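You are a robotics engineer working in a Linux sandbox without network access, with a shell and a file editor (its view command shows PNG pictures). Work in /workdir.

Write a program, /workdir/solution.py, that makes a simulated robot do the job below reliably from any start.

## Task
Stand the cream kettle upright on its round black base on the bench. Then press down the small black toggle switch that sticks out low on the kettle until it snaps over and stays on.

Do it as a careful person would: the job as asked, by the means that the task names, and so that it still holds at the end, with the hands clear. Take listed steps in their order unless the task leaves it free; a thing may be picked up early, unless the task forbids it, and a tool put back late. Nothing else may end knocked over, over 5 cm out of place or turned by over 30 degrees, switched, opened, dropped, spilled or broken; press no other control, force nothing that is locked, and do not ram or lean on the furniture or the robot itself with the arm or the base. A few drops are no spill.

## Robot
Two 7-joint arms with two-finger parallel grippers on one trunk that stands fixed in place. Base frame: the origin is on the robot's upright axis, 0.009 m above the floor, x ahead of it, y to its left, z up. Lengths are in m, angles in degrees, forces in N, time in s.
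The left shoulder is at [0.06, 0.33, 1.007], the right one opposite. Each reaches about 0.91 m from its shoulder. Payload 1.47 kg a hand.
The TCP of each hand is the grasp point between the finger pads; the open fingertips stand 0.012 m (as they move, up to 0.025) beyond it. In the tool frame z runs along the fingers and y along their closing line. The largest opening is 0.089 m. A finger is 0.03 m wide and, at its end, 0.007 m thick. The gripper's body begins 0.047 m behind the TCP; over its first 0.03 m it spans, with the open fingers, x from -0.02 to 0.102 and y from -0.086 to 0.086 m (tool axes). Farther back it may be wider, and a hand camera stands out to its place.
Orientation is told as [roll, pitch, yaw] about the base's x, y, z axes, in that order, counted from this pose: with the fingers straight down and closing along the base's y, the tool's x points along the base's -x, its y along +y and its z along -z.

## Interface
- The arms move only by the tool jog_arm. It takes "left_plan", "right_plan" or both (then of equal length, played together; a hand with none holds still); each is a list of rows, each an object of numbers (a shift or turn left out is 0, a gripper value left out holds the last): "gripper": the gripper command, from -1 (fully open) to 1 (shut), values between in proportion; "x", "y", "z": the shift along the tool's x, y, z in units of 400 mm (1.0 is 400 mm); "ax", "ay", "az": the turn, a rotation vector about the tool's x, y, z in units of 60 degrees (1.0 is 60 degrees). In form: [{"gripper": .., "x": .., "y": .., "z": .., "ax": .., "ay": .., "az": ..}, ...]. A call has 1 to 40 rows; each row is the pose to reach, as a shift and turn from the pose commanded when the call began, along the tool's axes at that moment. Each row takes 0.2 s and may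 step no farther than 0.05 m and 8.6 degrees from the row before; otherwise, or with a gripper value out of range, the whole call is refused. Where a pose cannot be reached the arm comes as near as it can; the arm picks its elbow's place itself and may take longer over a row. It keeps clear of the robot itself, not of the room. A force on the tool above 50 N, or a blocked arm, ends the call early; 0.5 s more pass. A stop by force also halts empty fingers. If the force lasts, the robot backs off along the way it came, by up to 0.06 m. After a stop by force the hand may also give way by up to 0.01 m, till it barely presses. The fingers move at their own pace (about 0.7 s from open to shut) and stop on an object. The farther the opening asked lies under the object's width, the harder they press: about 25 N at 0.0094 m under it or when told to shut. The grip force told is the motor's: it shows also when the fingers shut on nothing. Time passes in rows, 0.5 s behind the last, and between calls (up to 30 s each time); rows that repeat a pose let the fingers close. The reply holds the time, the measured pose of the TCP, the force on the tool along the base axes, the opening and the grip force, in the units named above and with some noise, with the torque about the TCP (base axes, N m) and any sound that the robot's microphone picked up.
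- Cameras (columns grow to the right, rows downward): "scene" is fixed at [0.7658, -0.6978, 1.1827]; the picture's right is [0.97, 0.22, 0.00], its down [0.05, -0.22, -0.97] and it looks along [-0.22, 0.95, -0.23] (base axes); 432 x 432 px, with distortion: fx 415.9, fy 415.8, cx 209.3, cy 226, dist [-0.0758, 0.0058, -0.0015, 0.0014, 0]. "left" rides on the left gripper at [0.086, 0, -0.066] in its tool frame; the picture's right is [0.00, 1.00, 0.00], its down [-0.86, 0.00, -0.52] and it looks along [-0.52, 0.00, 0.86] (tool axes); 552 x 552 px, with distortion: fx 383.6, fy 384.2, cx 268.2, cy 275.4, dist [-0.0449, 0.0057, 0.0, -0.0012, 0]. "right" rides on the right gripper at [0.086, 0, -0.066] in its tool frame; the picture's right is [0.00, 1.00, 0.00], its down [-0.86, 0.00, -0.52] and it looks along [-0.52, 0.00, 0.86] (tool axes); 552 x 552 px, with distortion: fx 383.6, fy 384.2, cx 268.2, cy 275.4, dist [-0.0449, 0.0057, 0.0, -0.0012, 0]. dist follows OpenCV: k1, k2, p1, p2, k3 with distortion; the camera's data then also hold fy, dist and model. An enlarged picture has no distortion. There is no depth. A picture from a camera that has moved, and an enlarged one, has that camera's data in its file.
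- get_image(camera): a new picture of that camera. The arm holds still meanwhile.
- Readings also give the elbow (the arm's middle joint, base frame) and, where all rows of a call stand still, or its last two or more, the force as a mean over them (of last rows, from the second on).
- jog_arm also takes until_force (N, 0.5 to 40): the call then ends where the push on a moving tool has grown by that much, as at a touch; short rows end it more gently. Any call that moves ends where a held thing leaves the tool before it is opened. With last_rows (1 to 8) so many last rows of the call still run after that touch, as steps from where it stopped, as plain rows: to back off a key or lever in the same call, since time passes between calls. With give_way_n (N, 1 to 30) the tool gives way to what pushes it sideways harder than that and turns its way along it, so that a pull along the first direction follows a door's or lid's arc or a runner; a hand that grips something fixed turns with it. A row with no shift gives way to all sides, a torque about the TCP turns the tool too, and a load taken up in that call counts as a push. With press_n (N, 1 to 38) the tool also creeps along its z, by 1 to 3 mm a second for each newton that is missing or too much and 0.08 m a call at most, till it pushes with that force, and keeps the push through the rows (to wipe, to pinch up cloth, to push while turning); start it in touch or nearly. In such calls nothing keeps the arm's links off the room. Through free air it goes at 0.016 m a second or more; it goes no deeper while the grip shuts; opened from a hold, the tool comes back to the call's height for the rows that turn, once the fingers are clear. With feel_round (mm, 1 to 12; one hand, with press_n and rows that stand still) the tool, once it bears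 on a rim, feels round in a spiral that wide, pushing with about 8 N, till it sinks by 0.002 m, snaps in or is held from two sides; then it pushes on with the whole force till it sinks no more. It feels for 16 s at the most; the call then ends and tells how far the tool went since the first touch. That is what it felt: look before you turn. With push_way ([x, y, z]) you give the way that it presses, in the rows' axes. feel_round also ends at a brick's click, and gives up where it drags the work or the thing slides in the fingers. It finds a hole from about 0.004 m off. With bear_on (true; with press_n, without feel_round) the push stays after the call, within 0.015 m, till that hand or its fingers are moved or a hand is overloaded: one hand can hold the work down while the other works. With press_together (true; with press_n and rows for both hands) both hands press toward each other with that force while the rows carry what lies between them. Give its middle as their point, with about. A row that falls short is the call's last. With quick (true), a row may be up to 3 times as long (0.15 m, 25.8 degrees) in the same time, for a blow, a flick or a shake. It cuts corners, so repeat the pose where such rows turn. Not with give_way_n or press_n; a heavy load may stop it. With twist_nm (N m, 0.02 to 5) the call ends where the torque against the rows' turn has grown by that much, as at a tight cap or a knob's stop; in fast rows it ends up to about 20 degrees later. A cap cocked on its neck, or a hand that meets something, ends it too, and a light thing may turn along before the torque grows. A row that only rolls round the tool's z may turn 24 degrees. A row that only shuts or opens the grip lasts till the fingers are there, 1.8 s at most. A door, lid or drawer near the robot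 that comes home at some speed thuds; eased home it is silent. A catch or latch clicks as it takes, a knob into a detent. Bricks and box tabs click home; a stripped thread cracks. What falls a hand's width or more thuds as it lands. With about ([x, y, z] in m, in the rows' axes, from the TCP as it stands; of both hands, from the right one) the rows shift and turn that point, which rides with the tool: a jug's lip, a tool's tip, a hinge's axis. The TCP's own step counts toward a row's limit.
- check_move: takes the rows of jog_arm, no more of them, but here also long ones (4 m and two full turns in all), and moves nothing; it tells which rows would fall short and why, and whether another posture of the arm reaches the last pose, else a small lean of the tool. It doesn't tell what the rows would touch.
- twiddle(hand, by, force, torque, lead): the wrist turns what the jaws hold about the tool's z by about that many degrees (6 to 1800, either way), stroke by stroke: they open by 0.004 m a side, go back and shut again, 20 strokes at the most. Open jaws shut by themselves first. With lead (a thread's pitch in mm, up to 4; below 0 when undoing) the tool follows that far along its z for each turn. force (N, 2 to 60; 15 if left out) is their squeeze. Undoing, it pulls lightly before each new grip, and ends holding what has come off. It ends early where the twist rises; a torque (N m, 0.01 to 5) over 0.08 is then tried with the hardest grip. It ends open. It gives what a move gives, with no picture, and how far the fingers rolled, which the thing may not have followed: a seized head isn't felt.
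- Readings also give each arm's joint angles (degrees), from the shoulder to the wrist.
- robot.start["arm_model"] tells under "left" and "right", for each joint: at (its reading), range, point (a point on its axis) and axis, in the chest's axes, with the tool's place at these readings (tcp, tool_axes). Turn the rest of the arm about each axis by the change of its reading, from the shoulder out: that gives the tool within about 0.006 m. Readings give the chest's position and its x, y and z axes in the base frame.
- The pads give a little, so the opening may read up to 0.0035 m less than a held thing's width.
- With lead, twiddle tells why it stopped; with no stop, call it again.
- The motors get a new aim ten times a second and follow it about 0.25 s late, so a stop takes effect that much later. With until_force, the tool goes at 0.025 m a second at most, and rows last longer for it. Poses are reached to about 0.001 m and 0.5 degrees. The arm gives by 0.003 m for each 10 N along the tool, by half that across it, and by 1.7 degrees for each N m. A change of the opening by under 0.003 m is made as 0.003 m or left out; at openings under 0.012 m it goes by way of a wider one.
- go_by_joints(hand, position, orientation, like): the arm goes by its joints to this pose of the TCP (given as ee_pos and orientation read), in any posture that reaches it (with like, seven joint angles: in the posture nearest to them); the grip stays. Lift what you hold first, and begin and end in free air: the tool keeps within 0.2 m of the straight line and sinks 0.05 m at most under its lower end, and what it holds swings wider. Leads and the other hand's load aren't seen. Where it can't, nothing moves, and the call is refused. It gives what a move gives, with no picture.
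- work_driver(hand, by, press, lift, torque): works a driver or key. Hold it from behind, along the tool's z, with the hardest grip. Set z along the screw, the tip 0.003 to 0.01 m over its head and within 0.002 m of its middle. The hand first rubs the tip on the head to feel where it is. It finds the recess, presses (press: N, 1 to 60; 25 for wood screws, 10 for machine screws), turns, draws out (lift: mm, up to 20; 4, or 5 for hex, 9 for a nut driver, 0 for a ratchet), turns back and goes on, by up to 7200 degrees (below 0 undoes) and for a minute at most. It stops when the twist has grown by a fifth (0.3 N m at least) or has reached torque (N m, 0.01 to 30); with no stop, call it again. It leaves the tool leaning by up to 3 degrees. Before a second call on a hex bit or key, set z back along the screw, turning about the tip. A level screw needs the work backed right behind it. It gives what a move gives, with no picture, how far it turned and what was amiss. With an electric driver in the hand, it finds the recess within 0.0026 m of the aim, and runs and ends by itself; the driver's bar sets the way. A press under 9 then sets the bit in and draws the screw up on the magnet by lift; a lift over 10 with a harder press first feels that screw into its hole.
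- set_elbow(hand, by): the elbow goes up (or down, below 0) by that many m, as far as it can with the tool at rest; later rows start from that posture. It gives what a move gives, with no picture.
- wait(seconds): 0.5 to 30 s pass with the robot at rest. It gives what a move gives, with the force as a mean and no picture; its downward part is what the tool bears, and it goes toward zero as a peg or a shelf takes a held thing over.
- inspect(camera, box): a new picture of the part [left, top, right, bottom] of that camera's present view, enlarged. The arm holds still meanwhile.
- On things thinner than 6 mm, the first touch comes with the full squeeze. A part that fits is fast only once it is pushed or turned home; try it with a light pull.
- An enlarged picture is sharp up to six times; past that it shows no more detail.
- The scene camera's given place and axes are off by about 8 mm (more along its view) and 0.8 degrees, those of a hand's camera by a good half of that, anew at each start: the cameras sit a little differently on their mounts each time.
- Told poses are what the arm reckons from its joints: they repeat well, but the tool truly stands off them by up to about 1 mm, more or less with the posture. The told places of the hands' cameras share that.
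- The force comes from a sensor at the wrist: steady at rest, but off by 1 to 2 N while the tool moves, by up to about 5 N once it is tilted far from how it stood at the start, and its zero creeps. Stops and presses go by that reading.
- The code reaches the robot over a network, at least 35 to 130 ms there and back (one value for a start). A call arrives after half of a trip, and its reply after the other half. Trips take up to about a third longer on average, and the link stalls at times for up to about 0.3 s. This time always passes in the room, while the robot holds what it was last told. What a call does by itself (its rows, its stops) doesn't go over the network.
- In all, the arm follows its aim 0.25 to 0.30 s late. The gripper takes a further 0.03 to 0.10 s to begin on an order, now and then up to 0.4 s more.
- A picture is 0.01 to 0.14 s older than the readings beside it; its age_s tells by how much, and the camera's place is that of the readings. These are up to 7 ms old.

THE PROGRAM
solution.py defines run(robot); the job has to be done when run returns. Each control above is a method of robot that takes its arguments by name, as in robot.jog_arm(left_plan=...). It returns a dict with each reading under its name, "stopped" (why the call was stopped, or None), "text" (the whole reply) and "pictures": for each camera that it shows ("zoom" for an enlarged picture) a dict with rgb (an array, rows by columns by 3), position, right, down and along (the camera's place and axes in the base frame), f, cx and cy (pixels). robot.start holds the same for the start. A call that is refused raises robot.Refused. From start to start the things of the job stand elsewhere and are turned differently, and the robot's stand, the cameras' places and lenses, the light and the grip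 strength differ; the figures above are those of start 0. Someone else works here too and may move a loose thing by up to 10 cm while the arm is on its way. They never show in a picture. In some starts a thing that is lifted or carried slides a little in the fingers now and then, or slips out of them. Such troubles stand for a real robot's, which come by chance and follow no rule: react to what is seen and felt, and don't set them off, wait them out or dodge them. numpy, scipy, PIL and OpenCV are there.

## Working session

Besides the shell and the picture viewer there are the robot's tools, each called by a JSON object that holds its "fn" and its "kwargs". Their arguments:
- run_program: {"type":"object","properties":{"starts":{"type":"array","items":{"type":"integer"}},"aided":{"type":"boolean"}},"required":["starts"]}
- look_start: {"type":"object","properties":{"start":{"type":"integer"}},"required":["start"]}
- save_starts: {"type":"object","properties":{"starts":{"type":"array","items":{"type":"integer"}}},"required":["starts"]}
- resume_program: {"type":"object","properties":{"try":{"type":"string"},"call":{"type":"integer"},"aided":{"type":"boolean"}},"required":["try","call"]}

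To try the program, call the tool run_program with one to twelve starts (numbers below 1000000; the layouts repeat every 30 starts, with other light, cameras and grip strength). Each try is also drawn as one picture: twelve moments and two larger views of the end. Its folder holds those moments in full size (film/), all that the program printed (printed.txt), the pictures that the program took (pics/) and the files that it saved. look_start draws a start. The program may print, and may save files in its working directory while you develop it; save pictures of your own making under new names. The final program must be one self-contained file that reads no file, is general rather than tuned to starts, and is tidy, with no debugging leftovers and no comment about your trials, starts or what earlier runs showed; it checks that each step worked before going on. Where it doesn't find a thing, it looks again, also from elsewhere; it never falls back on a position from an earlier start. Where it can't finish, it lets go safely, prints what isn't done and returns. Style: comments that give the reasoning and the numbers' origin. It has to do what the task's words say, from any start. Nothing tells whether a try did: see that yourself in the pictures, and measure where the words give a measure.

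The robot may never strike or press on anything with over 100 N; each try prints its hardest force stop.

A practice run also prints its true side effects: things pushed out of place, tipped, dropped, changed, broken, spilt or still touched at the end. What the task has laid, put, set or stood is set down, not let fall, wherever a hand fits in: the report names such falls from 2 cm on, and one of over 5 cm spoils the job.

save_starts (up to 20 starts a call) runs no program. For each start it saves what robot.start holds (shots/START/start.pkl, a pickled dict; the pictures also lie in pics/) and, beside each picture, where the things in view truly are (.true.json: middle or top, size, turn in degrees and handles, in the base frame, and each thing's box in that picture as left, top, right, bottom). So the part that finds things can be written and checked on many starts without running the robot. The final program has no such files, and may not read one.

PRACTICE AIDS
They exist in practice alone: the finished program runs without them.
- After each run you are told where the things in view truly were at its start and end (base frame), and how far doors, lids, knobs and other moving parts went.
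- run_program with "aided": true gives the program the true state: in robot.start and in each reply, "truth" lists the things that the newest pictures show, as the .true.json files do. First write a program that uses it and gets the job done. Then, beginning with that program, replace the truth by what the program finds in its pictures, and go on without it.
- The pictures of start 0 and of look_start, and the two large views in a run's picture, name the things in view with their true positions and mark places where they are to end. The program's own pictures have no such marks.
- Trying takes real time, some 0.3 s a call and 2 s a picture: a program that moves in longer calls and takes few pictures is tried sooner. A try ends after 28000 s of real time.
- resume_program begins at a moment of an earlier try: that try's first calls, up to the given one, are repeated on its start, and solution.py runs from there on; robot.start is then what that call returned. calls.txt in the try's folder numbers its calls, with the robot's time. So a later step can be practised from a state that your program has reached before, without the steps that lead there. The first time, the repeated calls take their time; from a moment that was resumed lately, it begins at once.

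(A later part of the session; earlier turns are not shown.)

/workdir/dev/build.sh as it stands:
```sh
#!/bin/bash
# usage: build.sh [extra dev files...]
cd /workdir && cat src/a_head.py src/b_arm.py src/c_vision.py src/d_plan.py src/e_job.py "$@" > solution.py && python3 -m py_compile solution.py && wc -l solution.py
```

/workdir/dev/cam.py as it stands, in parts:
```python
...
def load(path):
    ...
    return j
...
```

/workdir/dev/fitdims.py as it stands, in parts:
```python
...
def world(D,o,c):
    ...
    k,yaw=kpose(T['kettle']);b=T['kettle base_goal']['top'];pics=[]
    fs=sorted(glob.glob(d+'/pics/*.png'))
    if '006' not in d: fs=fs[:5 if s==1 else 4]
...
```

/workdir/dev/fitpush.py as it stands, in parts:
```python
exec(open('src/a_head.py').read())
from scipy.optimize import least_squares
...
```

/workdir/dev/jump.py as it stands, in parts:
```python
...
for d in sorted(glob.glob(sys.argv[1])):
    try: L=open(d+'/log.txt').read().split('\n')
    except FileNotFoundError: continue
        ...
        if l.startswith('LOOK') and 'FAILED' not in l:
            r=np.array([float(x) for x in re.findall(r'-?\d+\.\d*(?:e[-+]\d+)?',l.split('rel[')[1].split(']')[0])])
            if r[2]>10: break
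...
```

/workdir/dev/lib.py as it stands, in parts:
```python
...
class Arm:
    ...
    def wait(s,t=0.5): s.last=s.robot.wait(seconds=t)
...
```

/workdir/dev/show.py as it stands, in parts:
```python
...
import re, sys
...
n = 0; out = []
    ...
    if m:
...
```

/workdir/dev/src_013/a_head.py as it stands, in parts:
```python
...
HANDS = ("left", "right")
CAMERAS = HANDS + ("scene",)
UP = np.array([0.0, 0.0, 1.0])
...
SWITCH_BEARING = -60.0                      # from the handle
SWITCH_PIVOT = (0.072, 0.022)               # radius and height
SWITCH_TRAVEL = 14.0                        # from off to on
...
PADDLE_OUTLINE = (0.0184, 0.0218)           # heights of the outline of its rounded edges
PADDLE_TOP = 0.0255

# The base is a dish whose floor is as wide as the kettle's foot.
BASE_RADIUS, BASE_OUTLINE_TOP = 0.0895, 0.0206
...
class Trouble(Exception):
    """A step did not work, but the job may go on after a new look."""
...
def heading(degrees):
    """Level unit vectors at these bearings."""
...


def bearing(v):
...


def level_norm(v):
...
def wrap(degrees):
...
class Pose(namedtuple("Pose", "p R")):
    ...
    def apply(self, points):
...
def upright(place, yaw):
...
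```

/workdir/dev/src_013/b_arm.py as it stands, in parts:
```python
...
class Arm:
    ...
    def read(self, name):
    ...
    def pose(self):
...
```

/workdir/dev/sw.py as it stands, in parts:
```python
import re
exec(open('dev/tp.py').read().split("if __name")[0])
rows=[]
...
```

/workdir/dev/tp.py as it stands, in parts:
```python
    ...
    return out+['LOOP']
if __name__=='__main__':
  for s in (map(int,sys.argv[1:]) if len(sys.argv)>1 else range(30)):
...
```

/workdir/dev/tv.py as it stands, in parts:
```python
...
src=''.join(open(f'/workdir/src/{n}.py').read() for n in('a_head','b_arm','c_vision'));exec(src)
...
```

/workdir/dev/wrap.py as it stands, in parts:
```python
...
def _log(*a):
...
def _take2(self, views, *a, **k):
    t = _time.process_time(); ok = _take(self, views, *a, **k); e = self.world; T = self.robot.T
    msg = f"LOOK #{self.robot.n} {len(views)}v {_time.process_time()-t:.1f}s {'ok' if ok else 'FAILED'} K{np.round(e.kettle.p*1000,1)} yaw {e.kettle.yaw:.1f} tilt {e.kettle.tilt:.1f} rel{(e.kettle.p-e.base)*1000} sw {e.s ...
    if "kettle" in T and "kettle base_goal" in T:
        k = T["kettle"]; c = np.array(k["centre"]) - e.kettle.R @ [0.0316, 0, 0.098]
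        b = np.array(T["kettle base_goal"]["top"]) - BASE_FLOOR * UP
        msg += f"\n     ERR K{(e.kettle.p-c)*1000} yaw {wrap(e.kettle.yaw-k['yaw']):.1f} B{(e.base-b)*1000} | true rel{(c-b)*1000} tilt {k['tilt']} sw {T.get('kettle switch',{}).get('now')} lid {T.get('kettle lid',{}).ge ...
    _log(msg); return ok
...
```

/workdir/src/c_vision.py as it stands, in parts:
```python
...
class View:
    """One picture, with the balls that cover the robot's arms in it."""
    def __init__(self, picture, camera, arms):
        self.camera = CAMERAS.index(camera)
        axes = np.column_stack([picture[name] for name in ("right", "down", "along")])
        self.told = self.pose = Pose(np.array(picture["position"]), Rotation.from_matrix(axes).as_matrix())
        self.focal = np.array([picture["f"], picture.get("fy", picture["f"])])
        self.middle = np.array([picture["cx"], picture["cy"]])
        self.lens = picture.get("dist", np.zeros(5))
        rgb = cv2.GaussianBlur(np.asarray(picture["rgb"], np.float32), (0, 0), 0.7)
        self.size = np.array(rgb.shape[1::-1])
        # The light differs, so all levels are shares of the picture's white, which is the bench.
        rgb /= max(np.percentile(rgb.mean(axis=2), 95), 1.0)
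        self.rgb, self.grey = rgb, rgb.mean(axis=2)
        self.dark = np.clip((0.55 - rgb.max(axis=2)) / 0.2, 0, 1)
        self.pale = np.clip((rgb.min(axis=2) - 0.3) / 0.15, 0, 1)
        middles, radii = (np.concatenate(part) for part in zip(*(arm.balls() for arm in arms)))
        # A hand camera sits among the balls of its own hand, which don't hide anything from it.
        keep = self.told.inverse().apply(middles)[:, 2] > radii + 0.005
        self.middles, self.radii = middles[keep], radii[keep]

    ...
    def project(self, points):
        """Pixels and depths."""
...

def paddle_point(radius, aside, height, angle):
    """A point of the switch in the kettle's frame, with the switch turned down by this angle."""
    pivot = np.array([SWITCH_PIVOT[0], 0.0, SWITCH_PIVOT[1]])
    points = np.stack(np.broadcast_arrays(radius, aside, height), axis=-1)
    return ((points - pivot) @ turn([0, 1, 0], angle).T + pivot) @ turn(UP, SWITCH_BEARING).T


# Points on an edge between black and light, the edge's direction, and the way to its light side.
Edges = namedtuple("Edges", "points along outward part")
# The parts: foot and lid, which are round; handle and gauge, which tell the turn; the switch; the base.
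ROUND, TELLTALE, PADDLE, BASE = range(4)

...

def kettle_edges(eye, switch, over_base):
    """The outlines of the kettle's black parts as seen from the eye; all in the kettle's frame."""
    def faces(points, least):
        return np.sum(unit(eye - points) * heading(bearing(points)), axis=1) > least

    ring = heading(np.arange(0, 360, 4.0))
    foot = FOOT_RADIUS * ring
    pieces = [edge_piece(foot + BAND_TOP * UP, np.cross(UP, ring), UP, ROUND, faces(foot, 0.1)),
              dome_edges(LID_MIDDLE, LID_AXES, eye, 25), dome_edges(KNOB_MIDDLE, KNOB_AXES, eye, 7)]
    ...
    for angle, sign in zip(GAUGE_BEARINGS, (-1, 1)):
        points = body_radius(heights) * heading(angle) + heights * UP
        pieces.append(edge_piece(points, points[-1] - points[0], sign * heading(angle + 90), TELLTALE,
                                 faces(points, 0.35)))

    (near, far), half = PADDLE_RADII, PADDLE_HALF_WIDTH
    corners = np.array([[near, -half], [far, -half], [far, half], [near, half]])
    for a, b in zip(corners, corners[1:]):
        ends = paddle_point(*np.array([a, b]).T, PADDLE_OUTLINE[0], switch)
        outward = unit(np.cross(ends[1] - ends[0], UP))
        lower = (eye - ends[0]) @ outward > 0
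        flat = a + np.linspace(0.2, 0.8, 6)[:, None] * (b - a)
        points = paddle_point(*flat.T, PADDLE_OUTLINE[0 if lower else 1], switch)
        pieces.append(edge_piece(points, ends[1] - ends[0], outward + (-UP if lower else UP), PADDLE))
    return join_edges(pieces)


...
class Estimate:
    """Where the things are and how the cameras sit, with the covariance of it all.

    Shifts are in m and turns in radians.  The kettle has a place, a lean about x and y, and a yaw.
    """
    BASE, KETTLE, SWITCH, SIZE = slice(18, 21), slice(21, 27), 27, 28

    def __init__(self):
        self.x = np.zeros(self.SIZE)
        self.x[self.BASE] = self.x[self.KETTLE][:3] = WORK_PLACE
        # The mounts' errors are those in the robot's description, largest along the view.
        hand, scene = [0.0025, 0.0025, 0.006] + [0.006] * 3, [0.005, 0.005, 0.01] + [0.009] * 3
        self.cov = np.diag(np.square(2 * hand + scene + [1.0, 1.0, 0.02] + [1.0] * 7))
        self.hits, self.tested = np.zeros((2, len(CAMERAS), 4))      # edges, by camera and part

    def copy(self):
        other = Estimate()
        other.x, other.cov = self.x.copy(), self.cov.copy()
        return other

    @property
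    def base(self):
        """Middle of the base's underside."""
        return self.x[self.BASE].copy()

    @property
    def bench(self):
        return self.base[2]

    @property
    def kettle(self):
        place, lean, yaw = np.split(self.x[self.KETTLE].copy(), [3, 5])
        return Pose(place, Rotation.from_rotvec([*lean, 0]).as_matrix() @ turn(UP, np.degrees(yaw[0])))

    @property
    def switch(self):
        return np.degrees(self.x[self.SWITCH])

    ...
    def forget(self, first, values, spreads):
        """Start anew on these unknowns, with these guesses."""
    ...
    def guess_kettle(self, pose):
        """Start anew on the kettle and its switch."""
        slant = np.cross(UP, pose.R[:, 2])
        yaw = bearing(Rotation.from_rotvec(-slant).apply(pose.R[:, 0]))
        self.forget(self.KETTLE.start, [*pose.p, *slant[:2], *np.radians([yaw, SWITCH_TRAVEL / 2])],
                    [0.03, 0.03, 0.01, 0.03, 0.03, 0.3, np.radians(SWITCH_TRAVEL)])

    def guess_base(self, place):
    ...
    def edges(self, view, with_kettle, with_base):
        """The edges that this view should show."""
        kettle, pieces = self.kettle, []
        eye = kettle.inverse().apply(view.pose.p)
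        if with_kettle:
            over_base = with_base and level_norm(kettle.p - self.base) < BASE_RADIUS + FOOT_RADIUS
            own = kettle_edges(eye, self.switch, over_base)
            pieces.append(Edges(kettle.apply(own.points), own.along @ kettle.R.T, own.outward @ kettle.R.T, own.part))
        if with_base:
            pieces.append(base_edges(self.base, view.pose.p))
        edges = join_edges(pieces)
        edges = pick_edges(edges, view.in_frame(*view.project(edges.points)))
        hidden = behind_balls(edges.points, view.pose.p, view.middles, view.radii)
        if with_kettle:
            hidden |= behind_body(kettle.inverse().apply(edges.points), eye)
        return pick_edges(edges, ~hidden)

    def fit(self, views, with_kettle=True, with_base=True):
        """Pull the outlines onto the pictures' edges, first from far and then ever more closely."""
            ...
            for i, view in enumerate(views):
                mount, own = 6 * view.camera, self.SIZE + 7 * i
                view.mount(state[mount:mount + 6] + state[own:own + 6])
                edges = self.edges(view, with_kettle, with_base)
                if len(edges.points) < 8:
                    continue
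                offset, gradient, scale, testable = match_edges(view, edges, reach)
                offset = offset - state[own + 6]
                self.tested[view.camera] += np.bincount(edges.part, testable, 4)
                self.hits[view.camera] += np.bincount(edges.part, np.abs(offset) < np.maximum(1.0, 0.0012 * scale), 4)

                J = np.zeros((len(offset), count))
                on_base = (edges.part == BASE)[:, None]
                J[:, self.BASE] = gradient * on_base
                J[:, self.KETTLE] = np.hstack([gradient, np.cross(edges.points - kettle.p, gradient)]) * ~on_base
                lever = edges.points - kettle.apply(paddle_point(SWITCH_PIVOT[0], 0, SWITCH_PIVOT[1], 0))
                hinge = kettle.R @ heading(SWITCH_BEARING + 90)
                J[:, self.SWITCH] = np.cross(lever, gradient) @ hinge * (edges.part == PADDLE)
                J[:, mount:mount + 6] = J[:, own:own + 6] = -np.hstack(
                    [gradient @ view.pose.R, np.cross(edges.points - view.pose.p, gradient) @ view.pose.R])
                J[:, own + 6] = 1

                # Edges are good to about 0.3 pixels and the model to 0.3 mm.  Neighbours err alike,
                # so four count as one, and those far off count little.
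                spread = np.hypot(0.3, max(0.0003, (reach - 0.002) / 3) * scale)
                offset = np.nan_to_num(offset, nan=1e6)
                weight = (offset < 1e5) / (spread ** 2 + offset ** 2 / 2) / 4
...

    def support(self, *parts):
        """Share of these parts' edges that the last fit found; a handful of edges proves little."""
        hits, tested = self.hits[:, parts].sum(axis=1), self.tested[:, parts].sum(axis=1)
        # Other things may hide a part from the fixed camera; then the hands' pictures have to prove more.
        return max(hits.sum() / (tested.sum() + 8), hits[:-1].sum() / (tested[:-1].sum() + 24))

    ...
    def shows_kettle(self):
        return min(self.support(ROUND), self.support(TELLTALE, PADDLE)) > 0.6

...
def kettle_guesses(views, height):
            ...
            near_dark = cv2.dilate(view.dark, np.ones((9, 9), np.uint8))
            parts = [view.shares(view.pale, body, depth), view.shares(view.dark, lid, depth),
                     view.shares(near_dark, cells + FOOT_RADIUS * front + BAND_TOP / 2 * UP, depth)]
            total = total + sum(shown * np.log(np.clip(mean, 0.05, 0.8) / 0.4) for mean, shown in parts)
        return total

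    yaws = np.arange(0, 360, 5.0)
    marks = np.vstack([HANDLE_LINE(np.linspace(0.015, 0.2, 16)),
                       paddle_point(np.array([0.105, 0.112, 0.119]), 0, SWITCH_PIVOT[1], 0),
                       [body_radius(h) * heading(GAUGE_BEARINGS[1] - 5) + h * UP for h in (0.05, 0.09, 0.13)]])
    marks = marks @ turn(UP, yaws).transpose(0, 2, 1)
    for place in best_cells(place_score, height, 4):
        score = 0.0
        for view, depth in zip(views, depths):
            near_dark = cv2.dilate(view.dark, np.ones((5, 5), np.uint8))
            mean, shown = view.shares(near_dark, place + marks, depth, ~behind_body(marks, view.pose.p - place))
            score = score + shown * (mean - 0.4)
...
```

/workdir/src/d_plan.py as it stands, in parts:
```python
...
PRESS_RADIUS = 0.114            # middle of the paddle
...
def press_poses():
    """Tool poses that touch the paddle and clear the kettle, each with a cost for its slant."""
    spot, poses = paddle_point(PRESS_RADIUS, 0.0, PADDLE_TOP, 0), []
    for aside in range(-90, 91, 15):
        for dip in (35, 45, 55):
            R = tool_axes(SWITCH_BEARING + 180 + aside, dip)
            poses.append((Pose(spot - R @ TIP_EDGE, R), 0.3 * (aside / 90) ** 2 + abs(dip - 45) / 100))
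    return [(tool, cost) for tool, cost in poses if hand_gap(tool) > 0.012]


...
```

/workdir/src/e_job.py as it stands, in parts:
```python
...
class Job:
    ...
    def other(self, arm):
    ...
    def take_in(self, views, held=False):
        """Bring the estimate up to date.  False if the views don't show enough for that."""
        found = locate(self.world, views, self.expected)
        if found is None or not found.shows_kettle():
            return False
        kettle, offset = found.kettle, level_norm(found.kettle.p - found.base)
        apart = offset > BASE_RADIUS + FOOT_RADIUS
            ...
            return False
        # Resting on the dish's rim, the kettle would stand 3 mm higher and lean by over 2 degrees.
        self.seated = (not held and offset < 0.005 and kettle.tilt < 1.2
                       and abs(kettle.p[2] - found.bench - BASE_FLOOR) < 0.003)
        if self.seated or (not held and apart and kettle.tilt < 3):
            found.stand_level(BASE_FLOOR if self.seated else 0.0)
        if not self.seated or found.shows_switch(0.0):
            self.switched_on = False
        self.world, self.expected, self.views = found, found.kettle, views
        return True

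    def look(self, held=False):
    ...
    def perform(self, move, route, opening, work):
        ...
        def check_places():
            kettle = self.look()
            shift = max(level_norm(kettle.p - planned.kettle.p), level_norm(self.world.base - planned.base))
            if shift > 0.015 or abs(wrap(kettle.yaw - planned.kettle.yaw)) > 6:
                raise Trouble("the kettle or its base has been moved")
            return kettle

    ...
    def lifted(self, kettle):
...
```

View /tmp/m.png

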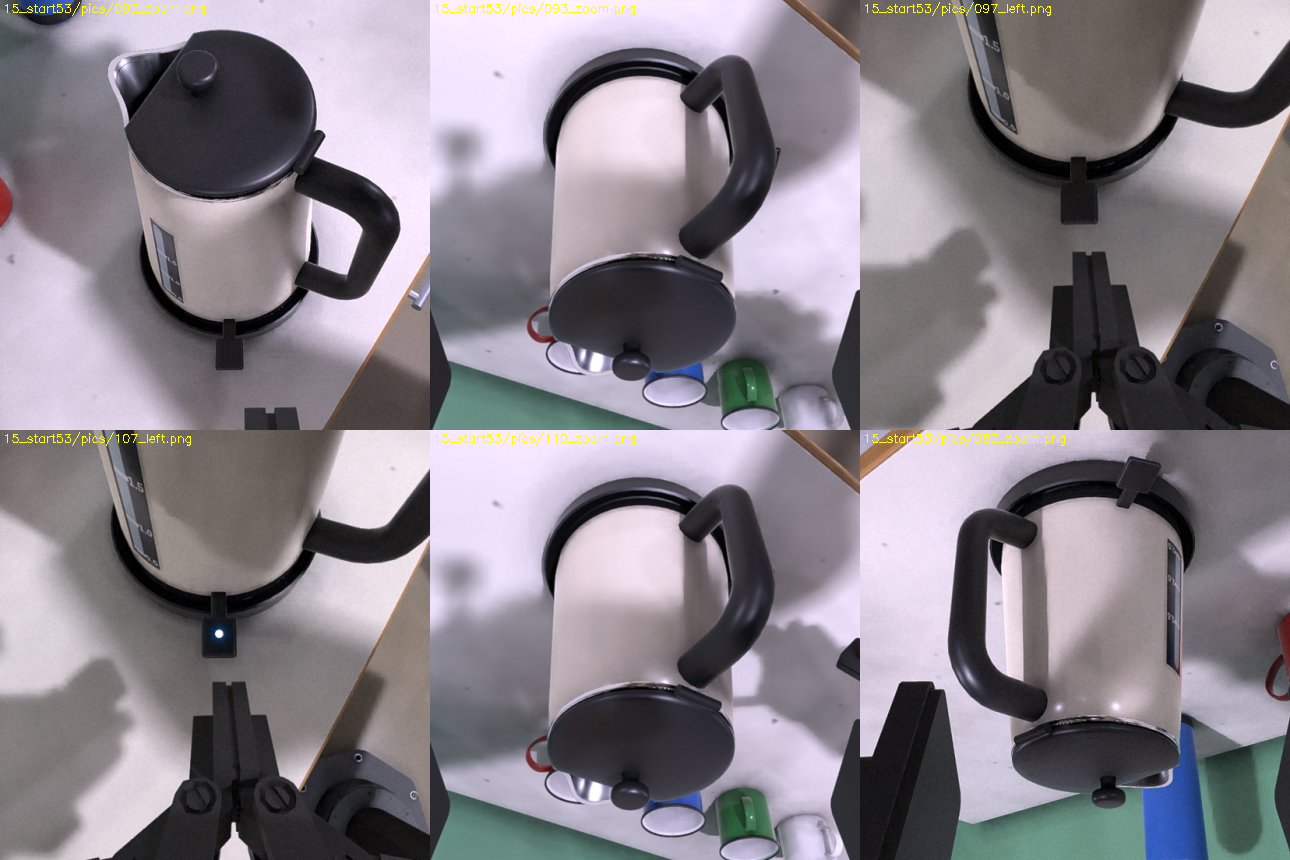

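```bash
cd /workdir && cat > dev/lamp.py <<'EOF'
import re
exec(open('dev/tp.py').read().split("if __name")[0])
class NoArm:
    def balls(s): return np.array([[0,0,-5.]]),np.array([.01])
def looks(d):
    G=[]
    for f in sorted(glob.glob(d+'/pics/*.png')):
        n=f.split('/')[-1][:-4]
        if n.startswith('000'): continue
        if n.endswith('left'): G.append([])
        G[-1].append(f)
    L=open(d+'/log.txt').read().split('\n');K=[(l,L[i+1]) for i,l in enumerate(L) if l.startswith('LOOK')][1:]
    assert len(G)==len(K),(d,len(G),len(K))
    return list(zip(G,K))
def views_of(fs):
    V=[];P={}
    for f in fs:
        p=json.load(open(f[:-4]+'.json'));p['rgb']=cv2.imread(f)[...,::-1];c=f[:-4].split('_')[-1]
        if c=='zoom': c=min(P,key=lambda k:np.linalg.norm(np.subtract(P[k],p['position'])))
        else: P[c]=p['position']
        V.append(View(p,c,[NoArm()]));V[-1].file=f
    return V
def num(s): return np.array([float(x) for x in re.findall(r'-?\d+\.\d*(?:e[-+]\d+)?',s)])
def refit(fs,l):
    K=num(l.split(' K[')[1].split(']')[0])/1000;yaw=float(l.split('yaw ')[1].split()[0]);rel=num(l.split('rel[')[1].split(']')[0])/1000
    V=views_of(fs);e=Estimate();e.x[e.BASE]=K-rel;e.guess_kettle(upright(K,yaw));e.guess_base(K-rel);return e.fit(V),V
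if __name__=='__main__':
    tiles=[]
    for d in sorted(glob.glob(sys.argv[1])):
        try: A=looks(d)
        except AssertionError as x: print(x);continue
        on=[i for i,(g,k) in enumerate(A) if 'sw 14' in k[1]][0]
        hand=[l for l in open(d+'/log.txt') if l.startswith('PLAN press')][0].split()[2]
        for i in (on-1,on):
            e,V=refit(A[i][0],A[i][1][0]);v=V[HANDS.index(hand)]
            r,a=np.meshgrid(np.arange(.09,.134,.0005),np.arange(-.022,.022,.0005),indexing='ij')
            px=v.project(e.kettle.apply(paddle_point(r,a,PADDLE_TOP,14.*(i==on))))[0].astype(np.float32)
            t=cv2.remap(v.rgb,px[...,0],px[...,1],cv2.INTER_LINEAR);tiles.append(np.clip(t*190,0,255).astype(np.uint8)[:88,:88,::-1])
            if i==on:
                g=cv2.GaussianBlur(t.mean(2),(0,0),3)[26:62,28:60];j=np.unravel_index(g.argmax(),g.shape);print(d[-2:],'%.4f %.4f'%(r[26+j[0],0],a[0,28+j[1]]),end='; ')
    while len(tiles)%12: tiles.append(tiles[0]*0)
    cv2.imwrite('/tmp/m.png',np.vstack([np.hstack(tiles[i:i+12]) for i in range(0,len(tiles),12)]))
EOF
OMP_NUM_THREADS=1 python3 dev/lamp.py 'runs/01[345]*'
```

```text
t1 0.1085 -0.0005; 10 0.1080 0.0000; 11 0.1080 0.0000; 17 0.1080 0.0000; t2 0.1080 0.0000; 27 0.1075 -0.0005; t3 0.1080 0.0000; t4 0.1085 0.0000; t5 0.1080 0.0000; t6 0.1080 0.0010; t7 0.1080 0.0000; t9 0.1085 0.0000; 30 0.1085 -0.0005; 38 0.1080 0.0010; 42 0.1075 0.0005; 43 0.1080 0.0000; 44 0.1080 0.0000; 45 0.1080 0.0000; 46 0.1075 -0.0005; 48 0.1080 0.0000; 49 0.1080 0.0000; 50 0.1080 0.0000; 51 0.1080 0.0000; 52 0.1080 0.0000; 34 0.1080 0.0000; 36 0.1075 0.0005; 40 0.1080 0.0000; 41 0.1085 0.0000; 47 0.1080 -0.0005; 53 0.1085 0.0000; 54 0.1080 0.0005; 55 0.1080 0.0005; 56 0.1080 0.0000; 57 0.1075 0.0000; 58 0.1085 -0.0010; 59 0.1080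 0.0000; 
```

View /tmp/m.png

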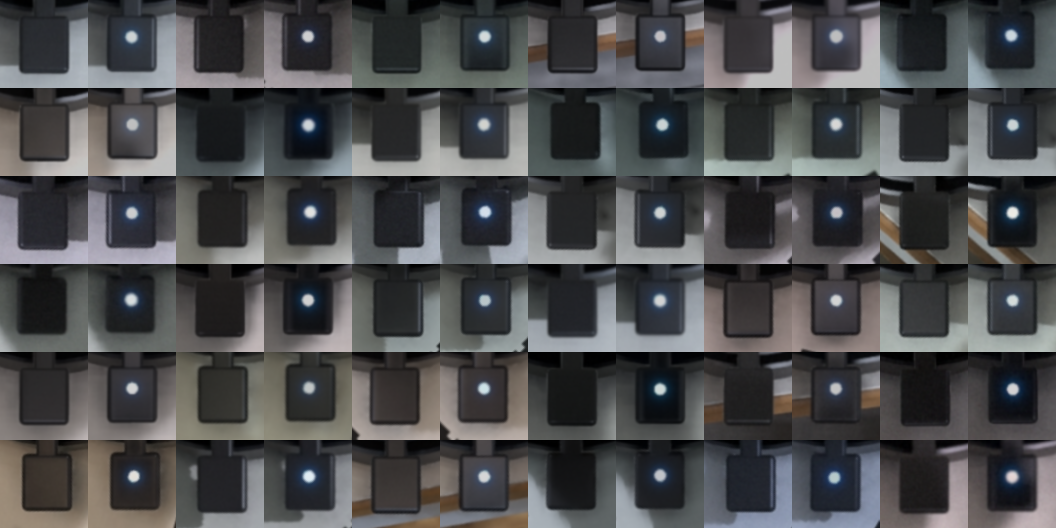

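```bash
cd /workdir && python3 dev/show.py runs/015_start41 64 150 | sed -E 's/ sup \[[^]]*\]//; s/ 0.[0-9]s ok//; s/ sw [0-9.-]+//g; s/ \| true.*//' | grep -v " go_ \|^ROOM\|^PLAN\| wai " | cut -c1-150; grep -E "#(75|83|91) " runs/015_start41/log.txt | sed -E 's/.*(p\[.*)/\1/' | cut -c1-200;  grep -A4 "^PLAN carry" runs/015_start40/log.txt | grep -E "PLAN|go_by_joints right" | sed -E 's/F\[.*(q\[)/\1/' | cut -c1-200
```

```text
LOOK #65 5v yaw -78.9 tilt 2.5 rel[140.9 348.7 37.6] seated False
#67 t106.2 jog r16 z 1.0249 F[-0.6,-0.6,-12.9] w50.0 g6.0 stopped in row 8 (right hand): the force on the tool changed by as muc off [58.5 79.4 0.6] S
LOOK #73 5v yaw -94.0 tilt 1.9 rel[129.2 290.5 34.9] seated False
#75 t113.9 jog r11 z 1.0224 F[-0.7,-0.8,-13.1] w42.1 g27.1  off [-0.3 0.9 -2.8]
LOOK #81 5v yaw -101.5 tilt 1.6 rel[ 83.7 210.5 34.5] seated False
#83 t126.3 jog r24 z 1.0201 F[-0.7,-0.6,-12.7] w40.0 g27.2  off [-1.8 1.2 -7.5]
LOOK #89 5v yaw -134.4 tilt 3.5 rel[ 5. 1.2 35.7] seated False
#91 t130.3 jog r2 z 1.0162 F[-0.6,-0.8,-13.2] w40.0 g27.1  off [-1. 0.6 -7.6]
LOOK #97 5v yaw -127.2 tilt 1.5 rel[-7.1 5.6 27.4] seated False
#99 t133.4 jog r2 z 1.0162 F[-0.3,-0.8,-13.1] w40.0 g27.1  off [-0.2 1.3 -7.6]
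LOOK #105 5v yaw -128.6 tilt 0.9 rel[-3.5 3. 28.5] seated False
#107 t136.4 jog r1 z 1.016 F[-0.3,-0.8,-13.1] w40.0 g26.8  off [-0.3 1. -7.2]
LOOK #113 5v yaw -129.3 tilt 0.5 rel[-2.1 2.3 28.5] seated False
#115 t139.2 jog r1 z 1.0159 F[-0.7,-0.7,-12.8] w40.0 g27.0  off [-0.3 0.9 -7. ]
LOOK #121 5v yaw -129.3 tilt 0.3 rel[-1.5 1.5 28.2] seated False
#123 t142.3 jog r1 z 1.0155 F[-0.4,-0.5,-12.8] w40.0 g27.5  off [ 0. 1.4 -7.6]
LOOK #129 5v yaw -129.4 tilt 0.2 rel[-1. 1.2 28. ] seated False
#131 t148.2 jog r25 z 1.0033 F[-0.3,-0.4,-8.1] w39.6 g26.8 stopped in row 11 (right hand): the force on the tool changed by as mu off [ 0.6 1. 30.2] S
#133 t150.5 jog r25 z 1.0032 F[-1.4,-1.7,-6.1] w39.6 g26.0 stopped in row 3 (right hand): the force on the tool changed by as muc off [-0.1 -0.1 49.9]
#135 t152.5 jog r1 z 1.0032 F[-1.2,-1.5,-5.9] w39.6 g25.9  off [ 0.4 -0.2 1.5]
#137 t154.4 jog r1 z 1.003 F[-2.1,-2.5,-1.4] w39.6 g25.7  off [ 0.2 -0.4 2.8]
#139 t159.1 jog r4 z 1.0007 F[-0.6,-0.7,1.0] w60.1 g0.1  off [-2.4 -0.1 0.5]
#140 t163.2 jog r4 z 0.9945 F[-0.5,-1.0,0.8] w60.1 g0.0  off [-1.1 -0.1 -1.7]
#141 t172.5 jog r8 z 1.2061 F[-0.7,-0.8,0.7] w60.1 g0.1  off [ 0.8 0.7 -1.3]
LOOK #149 6v yaw -130.4 tilt 0.1 rel[ 1.7 0.7 16.6] seated True
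p[0.7742, -0.1916, 1.0224] o[-71.2, 63.8, 98.7] F[-0.7, -0.8, -13.1] T[-1.35, 0.45, 0.15] w0.0421 g27.1 q[-36, 42, 65, 106, -145, 54, 144]  
p[0.6315, -0.3721, 1.0201] o[-73.2, 64.1, 68.1] F[-0.7, -0.6, -12.7] T[-0.9, 1.22, 0.12] w0.04 g27.2 q[-69, 10, 81, 134, -121, 63, 162]  
p[0.6318, -0.3723, 1.0162] o[-79.5, 67.1, 66.7] F[-0.6, -0.8, -13.2] T[-1.02, 1.05, 0.17] w0.04 g27.1 q[-69, 9, 80, 137, -129, 63, 165]  
PLAN carry right goal [ 705. -336.  866.] yaw -50 course 90 dip 10 room 0.50 q[ 141.  -52. -114.   60.   32.   67.  -57.]
  #11 t20.1 go_by_joints right 0 {} p[0.7403, -0.1919, 1.2005] o[-68.6, 61.2, -170.6] q[10, 43, -38, 56, 104, 101, -67]  
PLAN carry right goal [ 705. -337.  866.] yaw -40 course 90 dip 10 room 0.59 q[-39.  52.  65.  60.  33.  68. -57.]
  #27 t40.8 go_by_joints right 0 {} p[0.7403, -0.1926, 1.1987] o[-69.1, 61.3, -171.4] q[-39, 51, 65, 60, 34, 67, -58]  
```

```bash
cd /workdir && python3 - <<'EOF'
def sub(f,a,b):
    s=open(f).read();assert s.count(a)==1,(f,a,s.count(a));open(f,'w').write(s.replace(a,b))
h,v,p,j='src/a_head.py','src/c_vision.py','src/d_plan.py','src/e_job.py'
sub(h,'''PADDLE_TOP = 0.0255
''','''PADDLE_TOP = 0.0255
LAMP_RADIUS = 0.108                         # a lamp of 6 mm sits in the paddle this far out
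''')
sub(v,'''def paddle_point(radius, aside, height, angle):''','''def paddle_point(radius, aside, height, angle=0.0):''')
sub(v,'''# Points on an edge between black''','''def lamp_lit(view, kettle):
    """Whether the switch shows the bright dot on black that it has only while it is down and on."""
    slack = np.linspace(-0.003, 0.003, 7)
    radius, aside = (grid.reshape(-1, 1) for grid in np.meshgrid(LAMP_RADIUS + slack, slack))
    ring = heading(np.arange(0, 360, 30.0))

    def levels(size):
        points = paddle_point(radius + size * ring[:, 0], aside + size * ring[:, 1], PADDLE_TOP, SWITCH_TRAVEL)
        pixels, _ = view.project(kettle.apply(points))
        return map_coordinates(view.grey, [pixels[..., 1], pixels[..., 0]], order=1)

    # The lamp is at least as bright as the bench; the paddle round it, even with a sheen, about half that.
    return np.max(levels(0.001).mean(axis=1) - levels(0.007).max(axis=1)) > 0.2


# Points on an edge between black''')
sub(v,'def kettle_edges(eye, switch, over_base):','def kettle_edges(eye, over_base):')
sub(v,'PADDLE_OUTLINE[0], switch)','PADDLE_OUTLINE[0])')
sub(v,'else 1], switch)','else 1])')
sub(v,'''# The parts: foot and lid, which are round; handle and gauge, which tell the turn; the switch; the base.
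ROUND, TELLTALE, PADDLE, BASE = range(4)''','''# The parts: foot and lid, which are round; handle, gauge and switch, which tell the turn; the base.
ROUND, TELLTALE, BASE = range(3)''')
sub(v,'(-UP if lower else UP), PADDLE))','(-UP if lower else UP), TELLTALE))')
sub(v,'BASE, KETTLE, SWITCH, SIZE = slice(18, 21), slice(21, 27), 27, 28','BASE, KETTLE, SIZE = slice(18, 21), slice(21, 27), 27')
sub(v,'[1.0] * 7))','[1.0] * 6))')
sub(v,'len(CAMERAS), 4))','len(CAMERAS), 3))')
sub(v,'''    @property
    def switch(self):
        return np.degrees(self.x[self.SWITCH])

    def shows_switch(self, angle):
        """Whether the switch is clearly nearer to this end of its travel than to the other."""
        spread = np.degrees(np.sqrt(self.cov[self.SWITCH, self.SWITCH]))
        return abs(self.switch - angle) + 3 * spread < SWITCH_TRAVEL / 2

''','')
sub(v,'''        """Start anew on the kettle and its switch."""
''','')
sub(v,'''        self.forget(self.KETTLE.start, [*pose.p, *slant[:2], *np.radians([yaw, SWITCH_TRAVEL / 2])],
                    [0.03, 0.03, 0.01, 0.03, 0.03, 0.3, np.radians(SWITCH_TRAVEL)])''',
'''        self.forget(self.KETTLE.start, [*pose.p, *slant[:2], np.radians(yaw)], [0.03, 0.03, 0.01, 0.03, 0.03, 0.3])''')
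sub(v,'kettle_edges(eye, self.switch, over_base)','kettle_edges(eye, over_base)')
sub(v,'testable, 4)','testable, 3)')
sub(v,'0.0012 * scale), 4)','0.0012 * scale), 3)')
sub(v,'''                lever = edges.points - kettle.apply(paddle_point(SWITCH_PIVOT[0], 0, SWITCH_PIVOT[1], 0))
                hinge = kettle.R @ heading(SWITCH_BEARING + 90)
                J[:, self.SWITCH] = np.cross(lever, gradient) @ hinge * (edges.part == PADDLE)
''','')
sub(v,'''    def support(self, *parts):
        """Share of these parts' edges that the last fit found; a handful of edges proves little."""
        hits, tested = self.hits[:, parts].sum(axis=1), self.tested[:, parts].sum(axis=1)''','''    def support(self, part):
        """Share of this part's edges that the last fit found; a handful of edges proves little."""
        hits, tested = self.hits[:, part], self.tested[:, part]''')
sub(v,'self.support(TELLTALE, PADDLE)','self.support(TELLTALE)')
sub(v,'0, SWITCH_PIVOT[1], 0),','0, SWITCH_PIVOT[1]),')
sub(p,'paddle_point(PRESS_RADIUS, 0.0, PADDLE_TOP, 0)','paddle_point(PRESS_RADIUS, 0.0, PADDLE_TOP)')
sub(j,'''        # Resting on the dish's rim, the kettle would stand 3 mm higher and lean by over 2 degrees.
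        self.seated = (not held and offset < 0.005 and kettle.tilt < 1.2
''','''        # Resting on the dish's rim, the kettle would stand 3 mm higher and lean by over 2 degrees.
        # A view from above may misjudge the offset by 3 mm, which must not undo what better ones showed.
        self.seated = (not held and offset < (0.008 if self.seated else 0.005) and kettle.tilt < 1.2
''')
sub(j,'''        if not self.seated or found.shows_switch(0.0):
            self.switched_on = False
''','''        self.switched_on = self.switched_on and self.seated     # off its base, the kettle switches off
''')
sub(j,'''        self.look()
        self.switched_on = self.seated and self.world.shows_switch(SWITCH_TRAVEL)
        if not self.switched_on:
            raise Trouble("the switch is not down")''','''        kettle = self.look()
        self.switched_on = lamp_lit(self.views[CAMERAS.index(arm.hand)], kettle)
        if not self.switched_on:
            raise Trouble("the switch's lamp is not lit")''')
w='dev/wrap.py'
sub(w,' sw {e.switch:.1f}','');sub(w,'for i in range(4)]','for i in range(3)]')
EOF
cat > dev/lamp2.py <<'EOF'
exec(open('dev/lamp.py').read().split("if __name__=='__main__'")[0])
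exec(src[src.index('def lamp_lit'):src.index('# Points on an edge')].replace(' > 0.2',''))
on_,off_,hov=[],[],[];err=[];sup=[]
for d in sorted(glob.glob(sys.argv[1])):
    A=looks(d);on=[i for i,(g,k) in enumerate(A) if 'sw 14' in k[1]][0]
    hand=[l for l in open(d+'/log.txt') if l.startswith('PLAN press')][0].split()[2]
    for i in (on-1,on,on+1):
        e,V=refit(A[i][0],A[i][1][0]);c=lamp_lit(V[HANDS.index(hand)],e.kettle)
        if i>on: hov.append(max(lamp_lit(v,e.kettle) for v in V))
        else: (on_ if i==on else off_).append(c)
        err.append([level_norm((e.kettle.p-e.base)*1000-num(A[i][1][1].split('true rel[')[1].split(']')[0])),e.kettle.tilt]);sup.append([e.support(k) for k in range(3)])
print('on',np.sort(on_));print('off',np.sort(off_));print('survey after',np.sort(hov));print(np.percentile(err,[50,90,100],axis=0),np.min(sup,0))
EOF
OMP_NUM_THREADS=1 python3 dev/lamp2.py 'runs/01[345]*'; cat dev/tv.py | head -40
```

```text
on [0.53 0.54 0.66 0.73 0.74 0.75 0.75 0.76 0.78 0.79 0.79 0.79 0.79 0.8  0.81 0.83 0.83 0.84 0.84 0.85 0.86 0.88 0.88 0.89 0.91 0.92 0.94 0.94 0.95 0.95 0.95 0.96 0.98 0.99 1.   1.08]
off [-0.02 -0.02 -0.02 -0.02 -0.02 -0.01 -0.01 -0.01 -0.01 -0.01 -0.01 -0.01 -0.01 -0.01 -0.01 -0.01 -0.01 -0.01 -0.01 -0.   -0.   -0.   -0.   -0.   -0.   -0.   -0.   -0.   -0.   -0.   -0.   -0.   -0.
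  0.    0.    0.  ]
survey after [-0.    0.77  0.78  0.79  0.79  0.79  0.81  0.81  0.83  0.84  0.86  0.87  0.87  0.87  0.88  0.88  0.88  0.89  0.89  0.91  0.91  0.91  0.91  0.92  0.92  0.93  0.93  0.94  0.95  0.96  0.96  0.99  1.
  1.01  1.1   1.14]
[[0.74 0.27]
 [1.62 0.59]
 [3.93 1.52]] [0.67 0.45 0.71]
import sys,glob,json,pickle,time,types
import numpy as np
src=''.join(open(f'/workdir/src/{n}.py').read() for n in('a_head','b_arm','c_vision'));exec(src)
np.set_printoptions(precision=1,suppress=True,linewidth=200)
def true(s):
    T={}
    for f in glob.glob(f'shots/{s}/pics/*.true.json'):
        for t in json.load(open(f))['things']: T[t['name']+('_goal' if 'top' in t else '')]=t
    k=T['kettle'];c=np.array(k['centre'])-0.0316*heading(k['yaw']);c[2]=k['foot_top_z'][0];b=np.array(T['kettle base_goal']['top']);b[2]=c[2]
    return c,k['yaw'],b
def setup(s):
    st=pickle.load(open(f'shots/{s}/start.pkl','rb'));rb=types.SimpleNamespace(start=st);rd=dict(st);arms=[Arm(rb,h,rd) for h in HANDS]
    return st,arms
if __name__=='__main__':
  for s in (map(int,sys.argv[1:]) if len(sys.argv)>1 else range(30)):
    st,arms=setup(s);views=[View(st['pictures'][c],c,arms) for c in CAMERAS];c,yaw,b=true(s)
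    t=time.time();k=Estimate();e=locate(k,views,None);t=time.time()-t
    if e is None:
        e=k.copy();e.guess_kettle(upright(c,yaw));e.guess_base(b);e.fit(views);print('FAILED',end=' ')
    print(s,'%.1fs'%t,'K',(e.kettle.p-c)*1000,'yaw %.1f tilt %.1f'%(wrap(e.kettle.yaw-yaw),e.kettle.tilt),'B',(e.base-b)*1000,"sw %.1f %s"%(e.switch,e.shows_switch(0)),"%.2f %.2f %.2f"%(e.support(ROUND),e.support(TELLTALE,PADDLE),e.support(BASE)))
```

```bash
cd /workdir && sed -i 's/"sw %.1f %s"%(e.switch,e.shows_switch(0)),//; s/e.support(TELLTALE,PADDLE)/e.support(TELLTALE)/' dev/tv.py && OMP_NUM_THREADS=1 python3 dev/tv.py | awk '{printf "%s %s %s %s | ", $1, $(NF-2), $(NF-1), $NF}'; cat > dev/e20.py <<'EOF'

_leg = Job.leg_to_base; _sd = Job.set_down; _S = {"first": True}
def _leg2(self, kettle, yaw):
    if not _S["first"]: return _leg(self, kettle, yaw)
    if "goal" not in _S:
        y0 = round(float(self.robot.start["truth"] and [t for t in self.robot.T.values() if t["name"] == "kettle base"][0].get("top", [0, 0])[1]), 2)
        off = {-0.17: 0.10, -0.12: 0.04, -0.04: 0.135, -0.13: 0.018, -0.29: 0.075}.get(y0, 0.1)
        _log("EXPERIMENT offset", off)
        _S["goal"] = upright(self.world.base + off * heading(bearing(kettle.p - self.world.base)), yaw)
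        return [self.lifted(kettle), self.lifted(_S["goal"])]
    return []
def _sd2(self, arm, empty):
    _sd(self, arm, empty)
    if "goal" in _S: _S["first"] = False
Job.leg_to_base = _leg2; Job.set_down = _sd2
_do = Job.do
def _do2(self):
    _do(self)
    for _ in range(16):
        r = self.robot.wait(seconds=10)
        if "click" in r["text"]: print("click at", r["clock"]); break
Job.do = _do2
EOF
dev/build.sh dev/wrap.py dev/e20.py
```

```text
0 0.88 0.91 0.95 | 1 0.91 0.88 0.93 | 2 0.85 0.88 0.96 | 3 0.91 0.96 0.94 | 4 0.85 0.92 0.91 | 5 0.84 0.88 0.95 | 6 0.82 0.84 0.96 | 7 0.78 0.91 0.93 | 8 0.92 0.89 0.93 | 9 0.85 0.95 0.95 | 10 0.88 0.92 0.94 | 11 0.91 0.95 0.89 | 12 0.91 0.89 0.97 | 13 0.86 0.94 0.93 | 14 0.87 0.85 0.95 | 15 0.91 0.90 0.93 | 16 0.90 0.81 0.95 | 17 0.88 0.89 0.96 | 18 0.92 0.90 0.93 | 19 0.89 0.91 0.93 | 20 0.88 0.95 0.96 | 21 0.85 0.93 0.92 | 22 0.93 0.88 0.95 | 23 0.85 0.92 0.94 | 24 0.88 0.94 0.90 | 25 0.86 0.96 0.97 | 26 0.77 0.89 0.93 | 27 0.87 0.82 0.65 | 28 0.84 0.92 0.82 | 29 0.89 0.94 0.96 | 1482 solution.py
```

{"fn": "run_program", "kwargs": {"starts": [1,2,3,5,7], "aided": true}}

```text
start 1: the program ran to its end; ended at 312 s after 172 calls; force stops 0; side effects: none; picture: runs/016_start1/film.png
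truly, at the start (base frame, m): kettle middle [0.742, 0.073, 0.948], turned -171.0 degrees; kettle base top [0.753, -0.17, 0.867], turned -103.0 degrees; kettle switch middle [0.703, 0.164, 0.872], turned to -0.0 degrees (shut 0.0, open 14.0); kettle lid middle [0.77, 0.077, 1.049], turned to -0.0 degrees (shut 0.0, open 82.0)
truly, at the end (base frame, m): kettle middle [0.723, -0.18, 0.964], turned -161.0 degrees; kettle switch middle [0.669, -0.097, 0.888], turned to 0.0 degrees (shut 0.0, open 14.0); kettle lid middle [0.75, -0.172, 1.065], turned to -0.0 degrees (shut 0.0, open 82.0); kettle base middle [0.753, -0.17, 0.862], turned 78.0 degrees
truly, parts that move: kettle switch turns from 0 (shut) to 14 (open) degrees: -0 at the start, -0 to 14 on the way, 0 at the end; kettle lid turns from 0 (shut) to 82 (open) degrees: -0 at the start, -0 to -0 on the way, -0 at the end; tea bench right drawer slides from 0 (shut) to 370 (open) mm: 33.5 at the start, 33.5 to 33.5 on the way, 33.5 at the end
click at 312.0
Done: the kettle stands on its base and its switch is on.

start 2: the program ran to its end; ended at 305 s after 167 calls; force stops 0; side effects: none; picture: runs/016_start2/film.png
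truly, at the start (base frame, m): kettle middle [0.692, 0.178, 0.948], turned -114.0 degrees; kettle base top [0.714, -0.121, 0.867], turned 98.0 degrees; kettle switch middle [0.594, 0.195, 0.872], turned to -0.0 degrees (shut 0.0, open 14.0); kettle lid middle [0.704, 0.203, 1.049], turned to -0.0 degrees (shut 0.0, open 82.0); kettle base middle [0.714, -0.121, 0.861], turned -82.0 degrees
truly, at the end (base frame, m): kettle middle [0.691, -0.141, 0.964], turned -140.0 degrees; kettle switch middle [0.61, -0.082, 0.888], turned to 0.0 degrees (shut 0.0, open 14.0); kettle lid middle [0.712, -0.123, 1.065], turned to -0.0 degrees (shut 0.0, open 82.0); kettle base middle [0.714, -0.121, 0.861], turned -82.0 degrees
truly, parts that move: kettle switch turns from 0 (shut) to 14 (open) degrees: -0 at the start, -0 to 14 on the way, 0 at the end; kettle lid turns from 0 (shut) to 82 (open) degrees: -0 at the start, -0 to -0 on the way, -0 at the end; tea bench right drawer slides from 0 (shut) to 370 (open) mm: 50.6 at the start, 50.6 to 50.6 on the way, 50.6 at the end
click at 305.4
Done: the kettle stands on its base and its switch is on.

start 3: the program ran to its end; ended at 184 s after 139 calls; force stops 0; side effects: none; picture: runs/016_start3/film.png
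truly, at the start (base frame, m): kettle middle [0.755, 0.273, 0.951], turned -127.0 degrees; kettle base top [0.635, -0.037, 0.87], turned 166.0 degrees; kettle switch middle [0.664, 0.312, 0.875], turned to -0.0 degrees (shut 0.0, open 14.0)
truly, at the end (base frame, m): kettle middle [0.591, 0.067, 0.969], turned -119.0 degrees; kettle base top [0.633, -0.047, 0.87], turned 172.0 degrees; kettle switch middle [0.501, 0.075, 0.882], turned to -0.0 degrees (shut 0.0, open 14.0); kettle lid middle [0.597, 0.111, 1.064], turned to -0.0 degrees (shut 0.0, open 82.0); kettle base middle [0.633, -0.047, 0.865], turned -8.0 degrees
truly, parts that move: kettle switch turns from 0 (shut) to 14 (open) degrees: -0 at the start, -0 to -0 on the way, -0 at the end; kettle lid turns from 0 (shut) to 82 (open) degrees: -0 at the start, -0 to -0 on the way, -0 at the end; tea bench right drawer slides from 0 (shut) to 370 (open) mm: 0 at the start, 0 to 0 on the way, 0 at the end
Looking again: the arm came into a posture that does not suit the move.
Not done: the kettle is not on its base and the switch is not on, because the hand does not come free.

start 5: the program ran to its end; ended at 317 s after 172 calls; force stops 0; side effects: none; picture: runs/016_start5/film.png
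truly, at the start (base frame, m): kettle middle [0.674, 0.135, 0.946], turned -156.0 degrees; kettle base top [0.776, -0.133, 0.865], turned 97.0 degrees; kettle switch middle [0.613, 0.213, 0.87], turned to -0.0 degrees (shut 0.0, open 14.0); kettle lid middle [0.7, 0.146, 1.047], turned to -0.0 degrees (shut 0.0, open 82.0); lid middle [0.656, 0.387, 0.907], turned -85.0 degrees
truly, at the end (base frame, m): kettle middle [0.744, -0.127, 0.962], turned 170.0 degrees; kettle switch middle [0.737, -0.028, 0.886], turned to 0.0 degrees (shut 0.0, open 14.0); kettle lid middle [0.771, -0.133, 1.063], turned to -0.0 degrees (shut 0.0, open 82.0); kettle base middle [0.776, -0.133, 0.86], turned -83.0 degrees
truly, parts that move: kettle switch turns from 0 (shut) to 14 (open) degrees: -0 at the start, -0 to 14 on the way, 0 at the end; kettle lid turns from 0 (shut) to 82 (open) degrees: -0 at the start, -0 to -0 on the way, -0 at the end; microwave power dial turns from 0 (shut) to 180 (open) degrees: 180 at the start, 180 to 180 on the way, 180 at the end; tea bench right drawer slides from 0 (shut) to 370 (open) mm: 43.2 at the start, 43.2 to 43.2 on the way, 43.2 at the end
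click at 316.7
Done: the kettle stands on its base and its switch is on.

start 7: the program ran to its end; ended at 291 s after 177 calls; force stops 0; side effects: none; picture: runs/016_start7/film.png
truly, at the start (base frame, m): kettle middle [0.642, -0.018, 0.943], turned -165.0 degrees; kettle base top [0.729, -0.295, 0.862], turned -92.0 degrees; kettle switch middle [0.594, 0.069, 0.867], turned to -0.0 degrees (shut 0.0, open 14.0); kettle lid middle [0.669, -0.011, 1.044], turned to -0.0 degrees (shut 0.0, open 82.0)
truly, at the end (base frame, m): kettle middle [0.699, -0.284, 0.959], turned 160.0 degrees; kettle switch middle [0.71, -0.185, 0.883], turned to 0.0 degrees (shut 0.0, open 14.0); kettle lid middle [0.725, -0.294, 1.06], turned to -0.0 degrees (shut 0.0, open 82.0); kettle base middle [0.729, -0.295, 0.856], turned 88.0 degrees; lid middle [0.669, 0.406, 0.904], turned -92.0 degrees
truly, parts that move: kettle switch turns from 0 (shut) to 14 (open) degrees: -0 at the start, -0 to 14 on the way, 0 at the end; kettle lid turns from 0 (shut) to 82 (open) degrees: -0 at the start, -0 to -0 on the way, -0 at the end; tea bench right drawer slides from 0 (shut) to 370 (open) mm: 0 at the start, 0 to 0 on the way, 0 at the end
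click at 290.9
Done: the kettle stands on its base and its switch is on.
```

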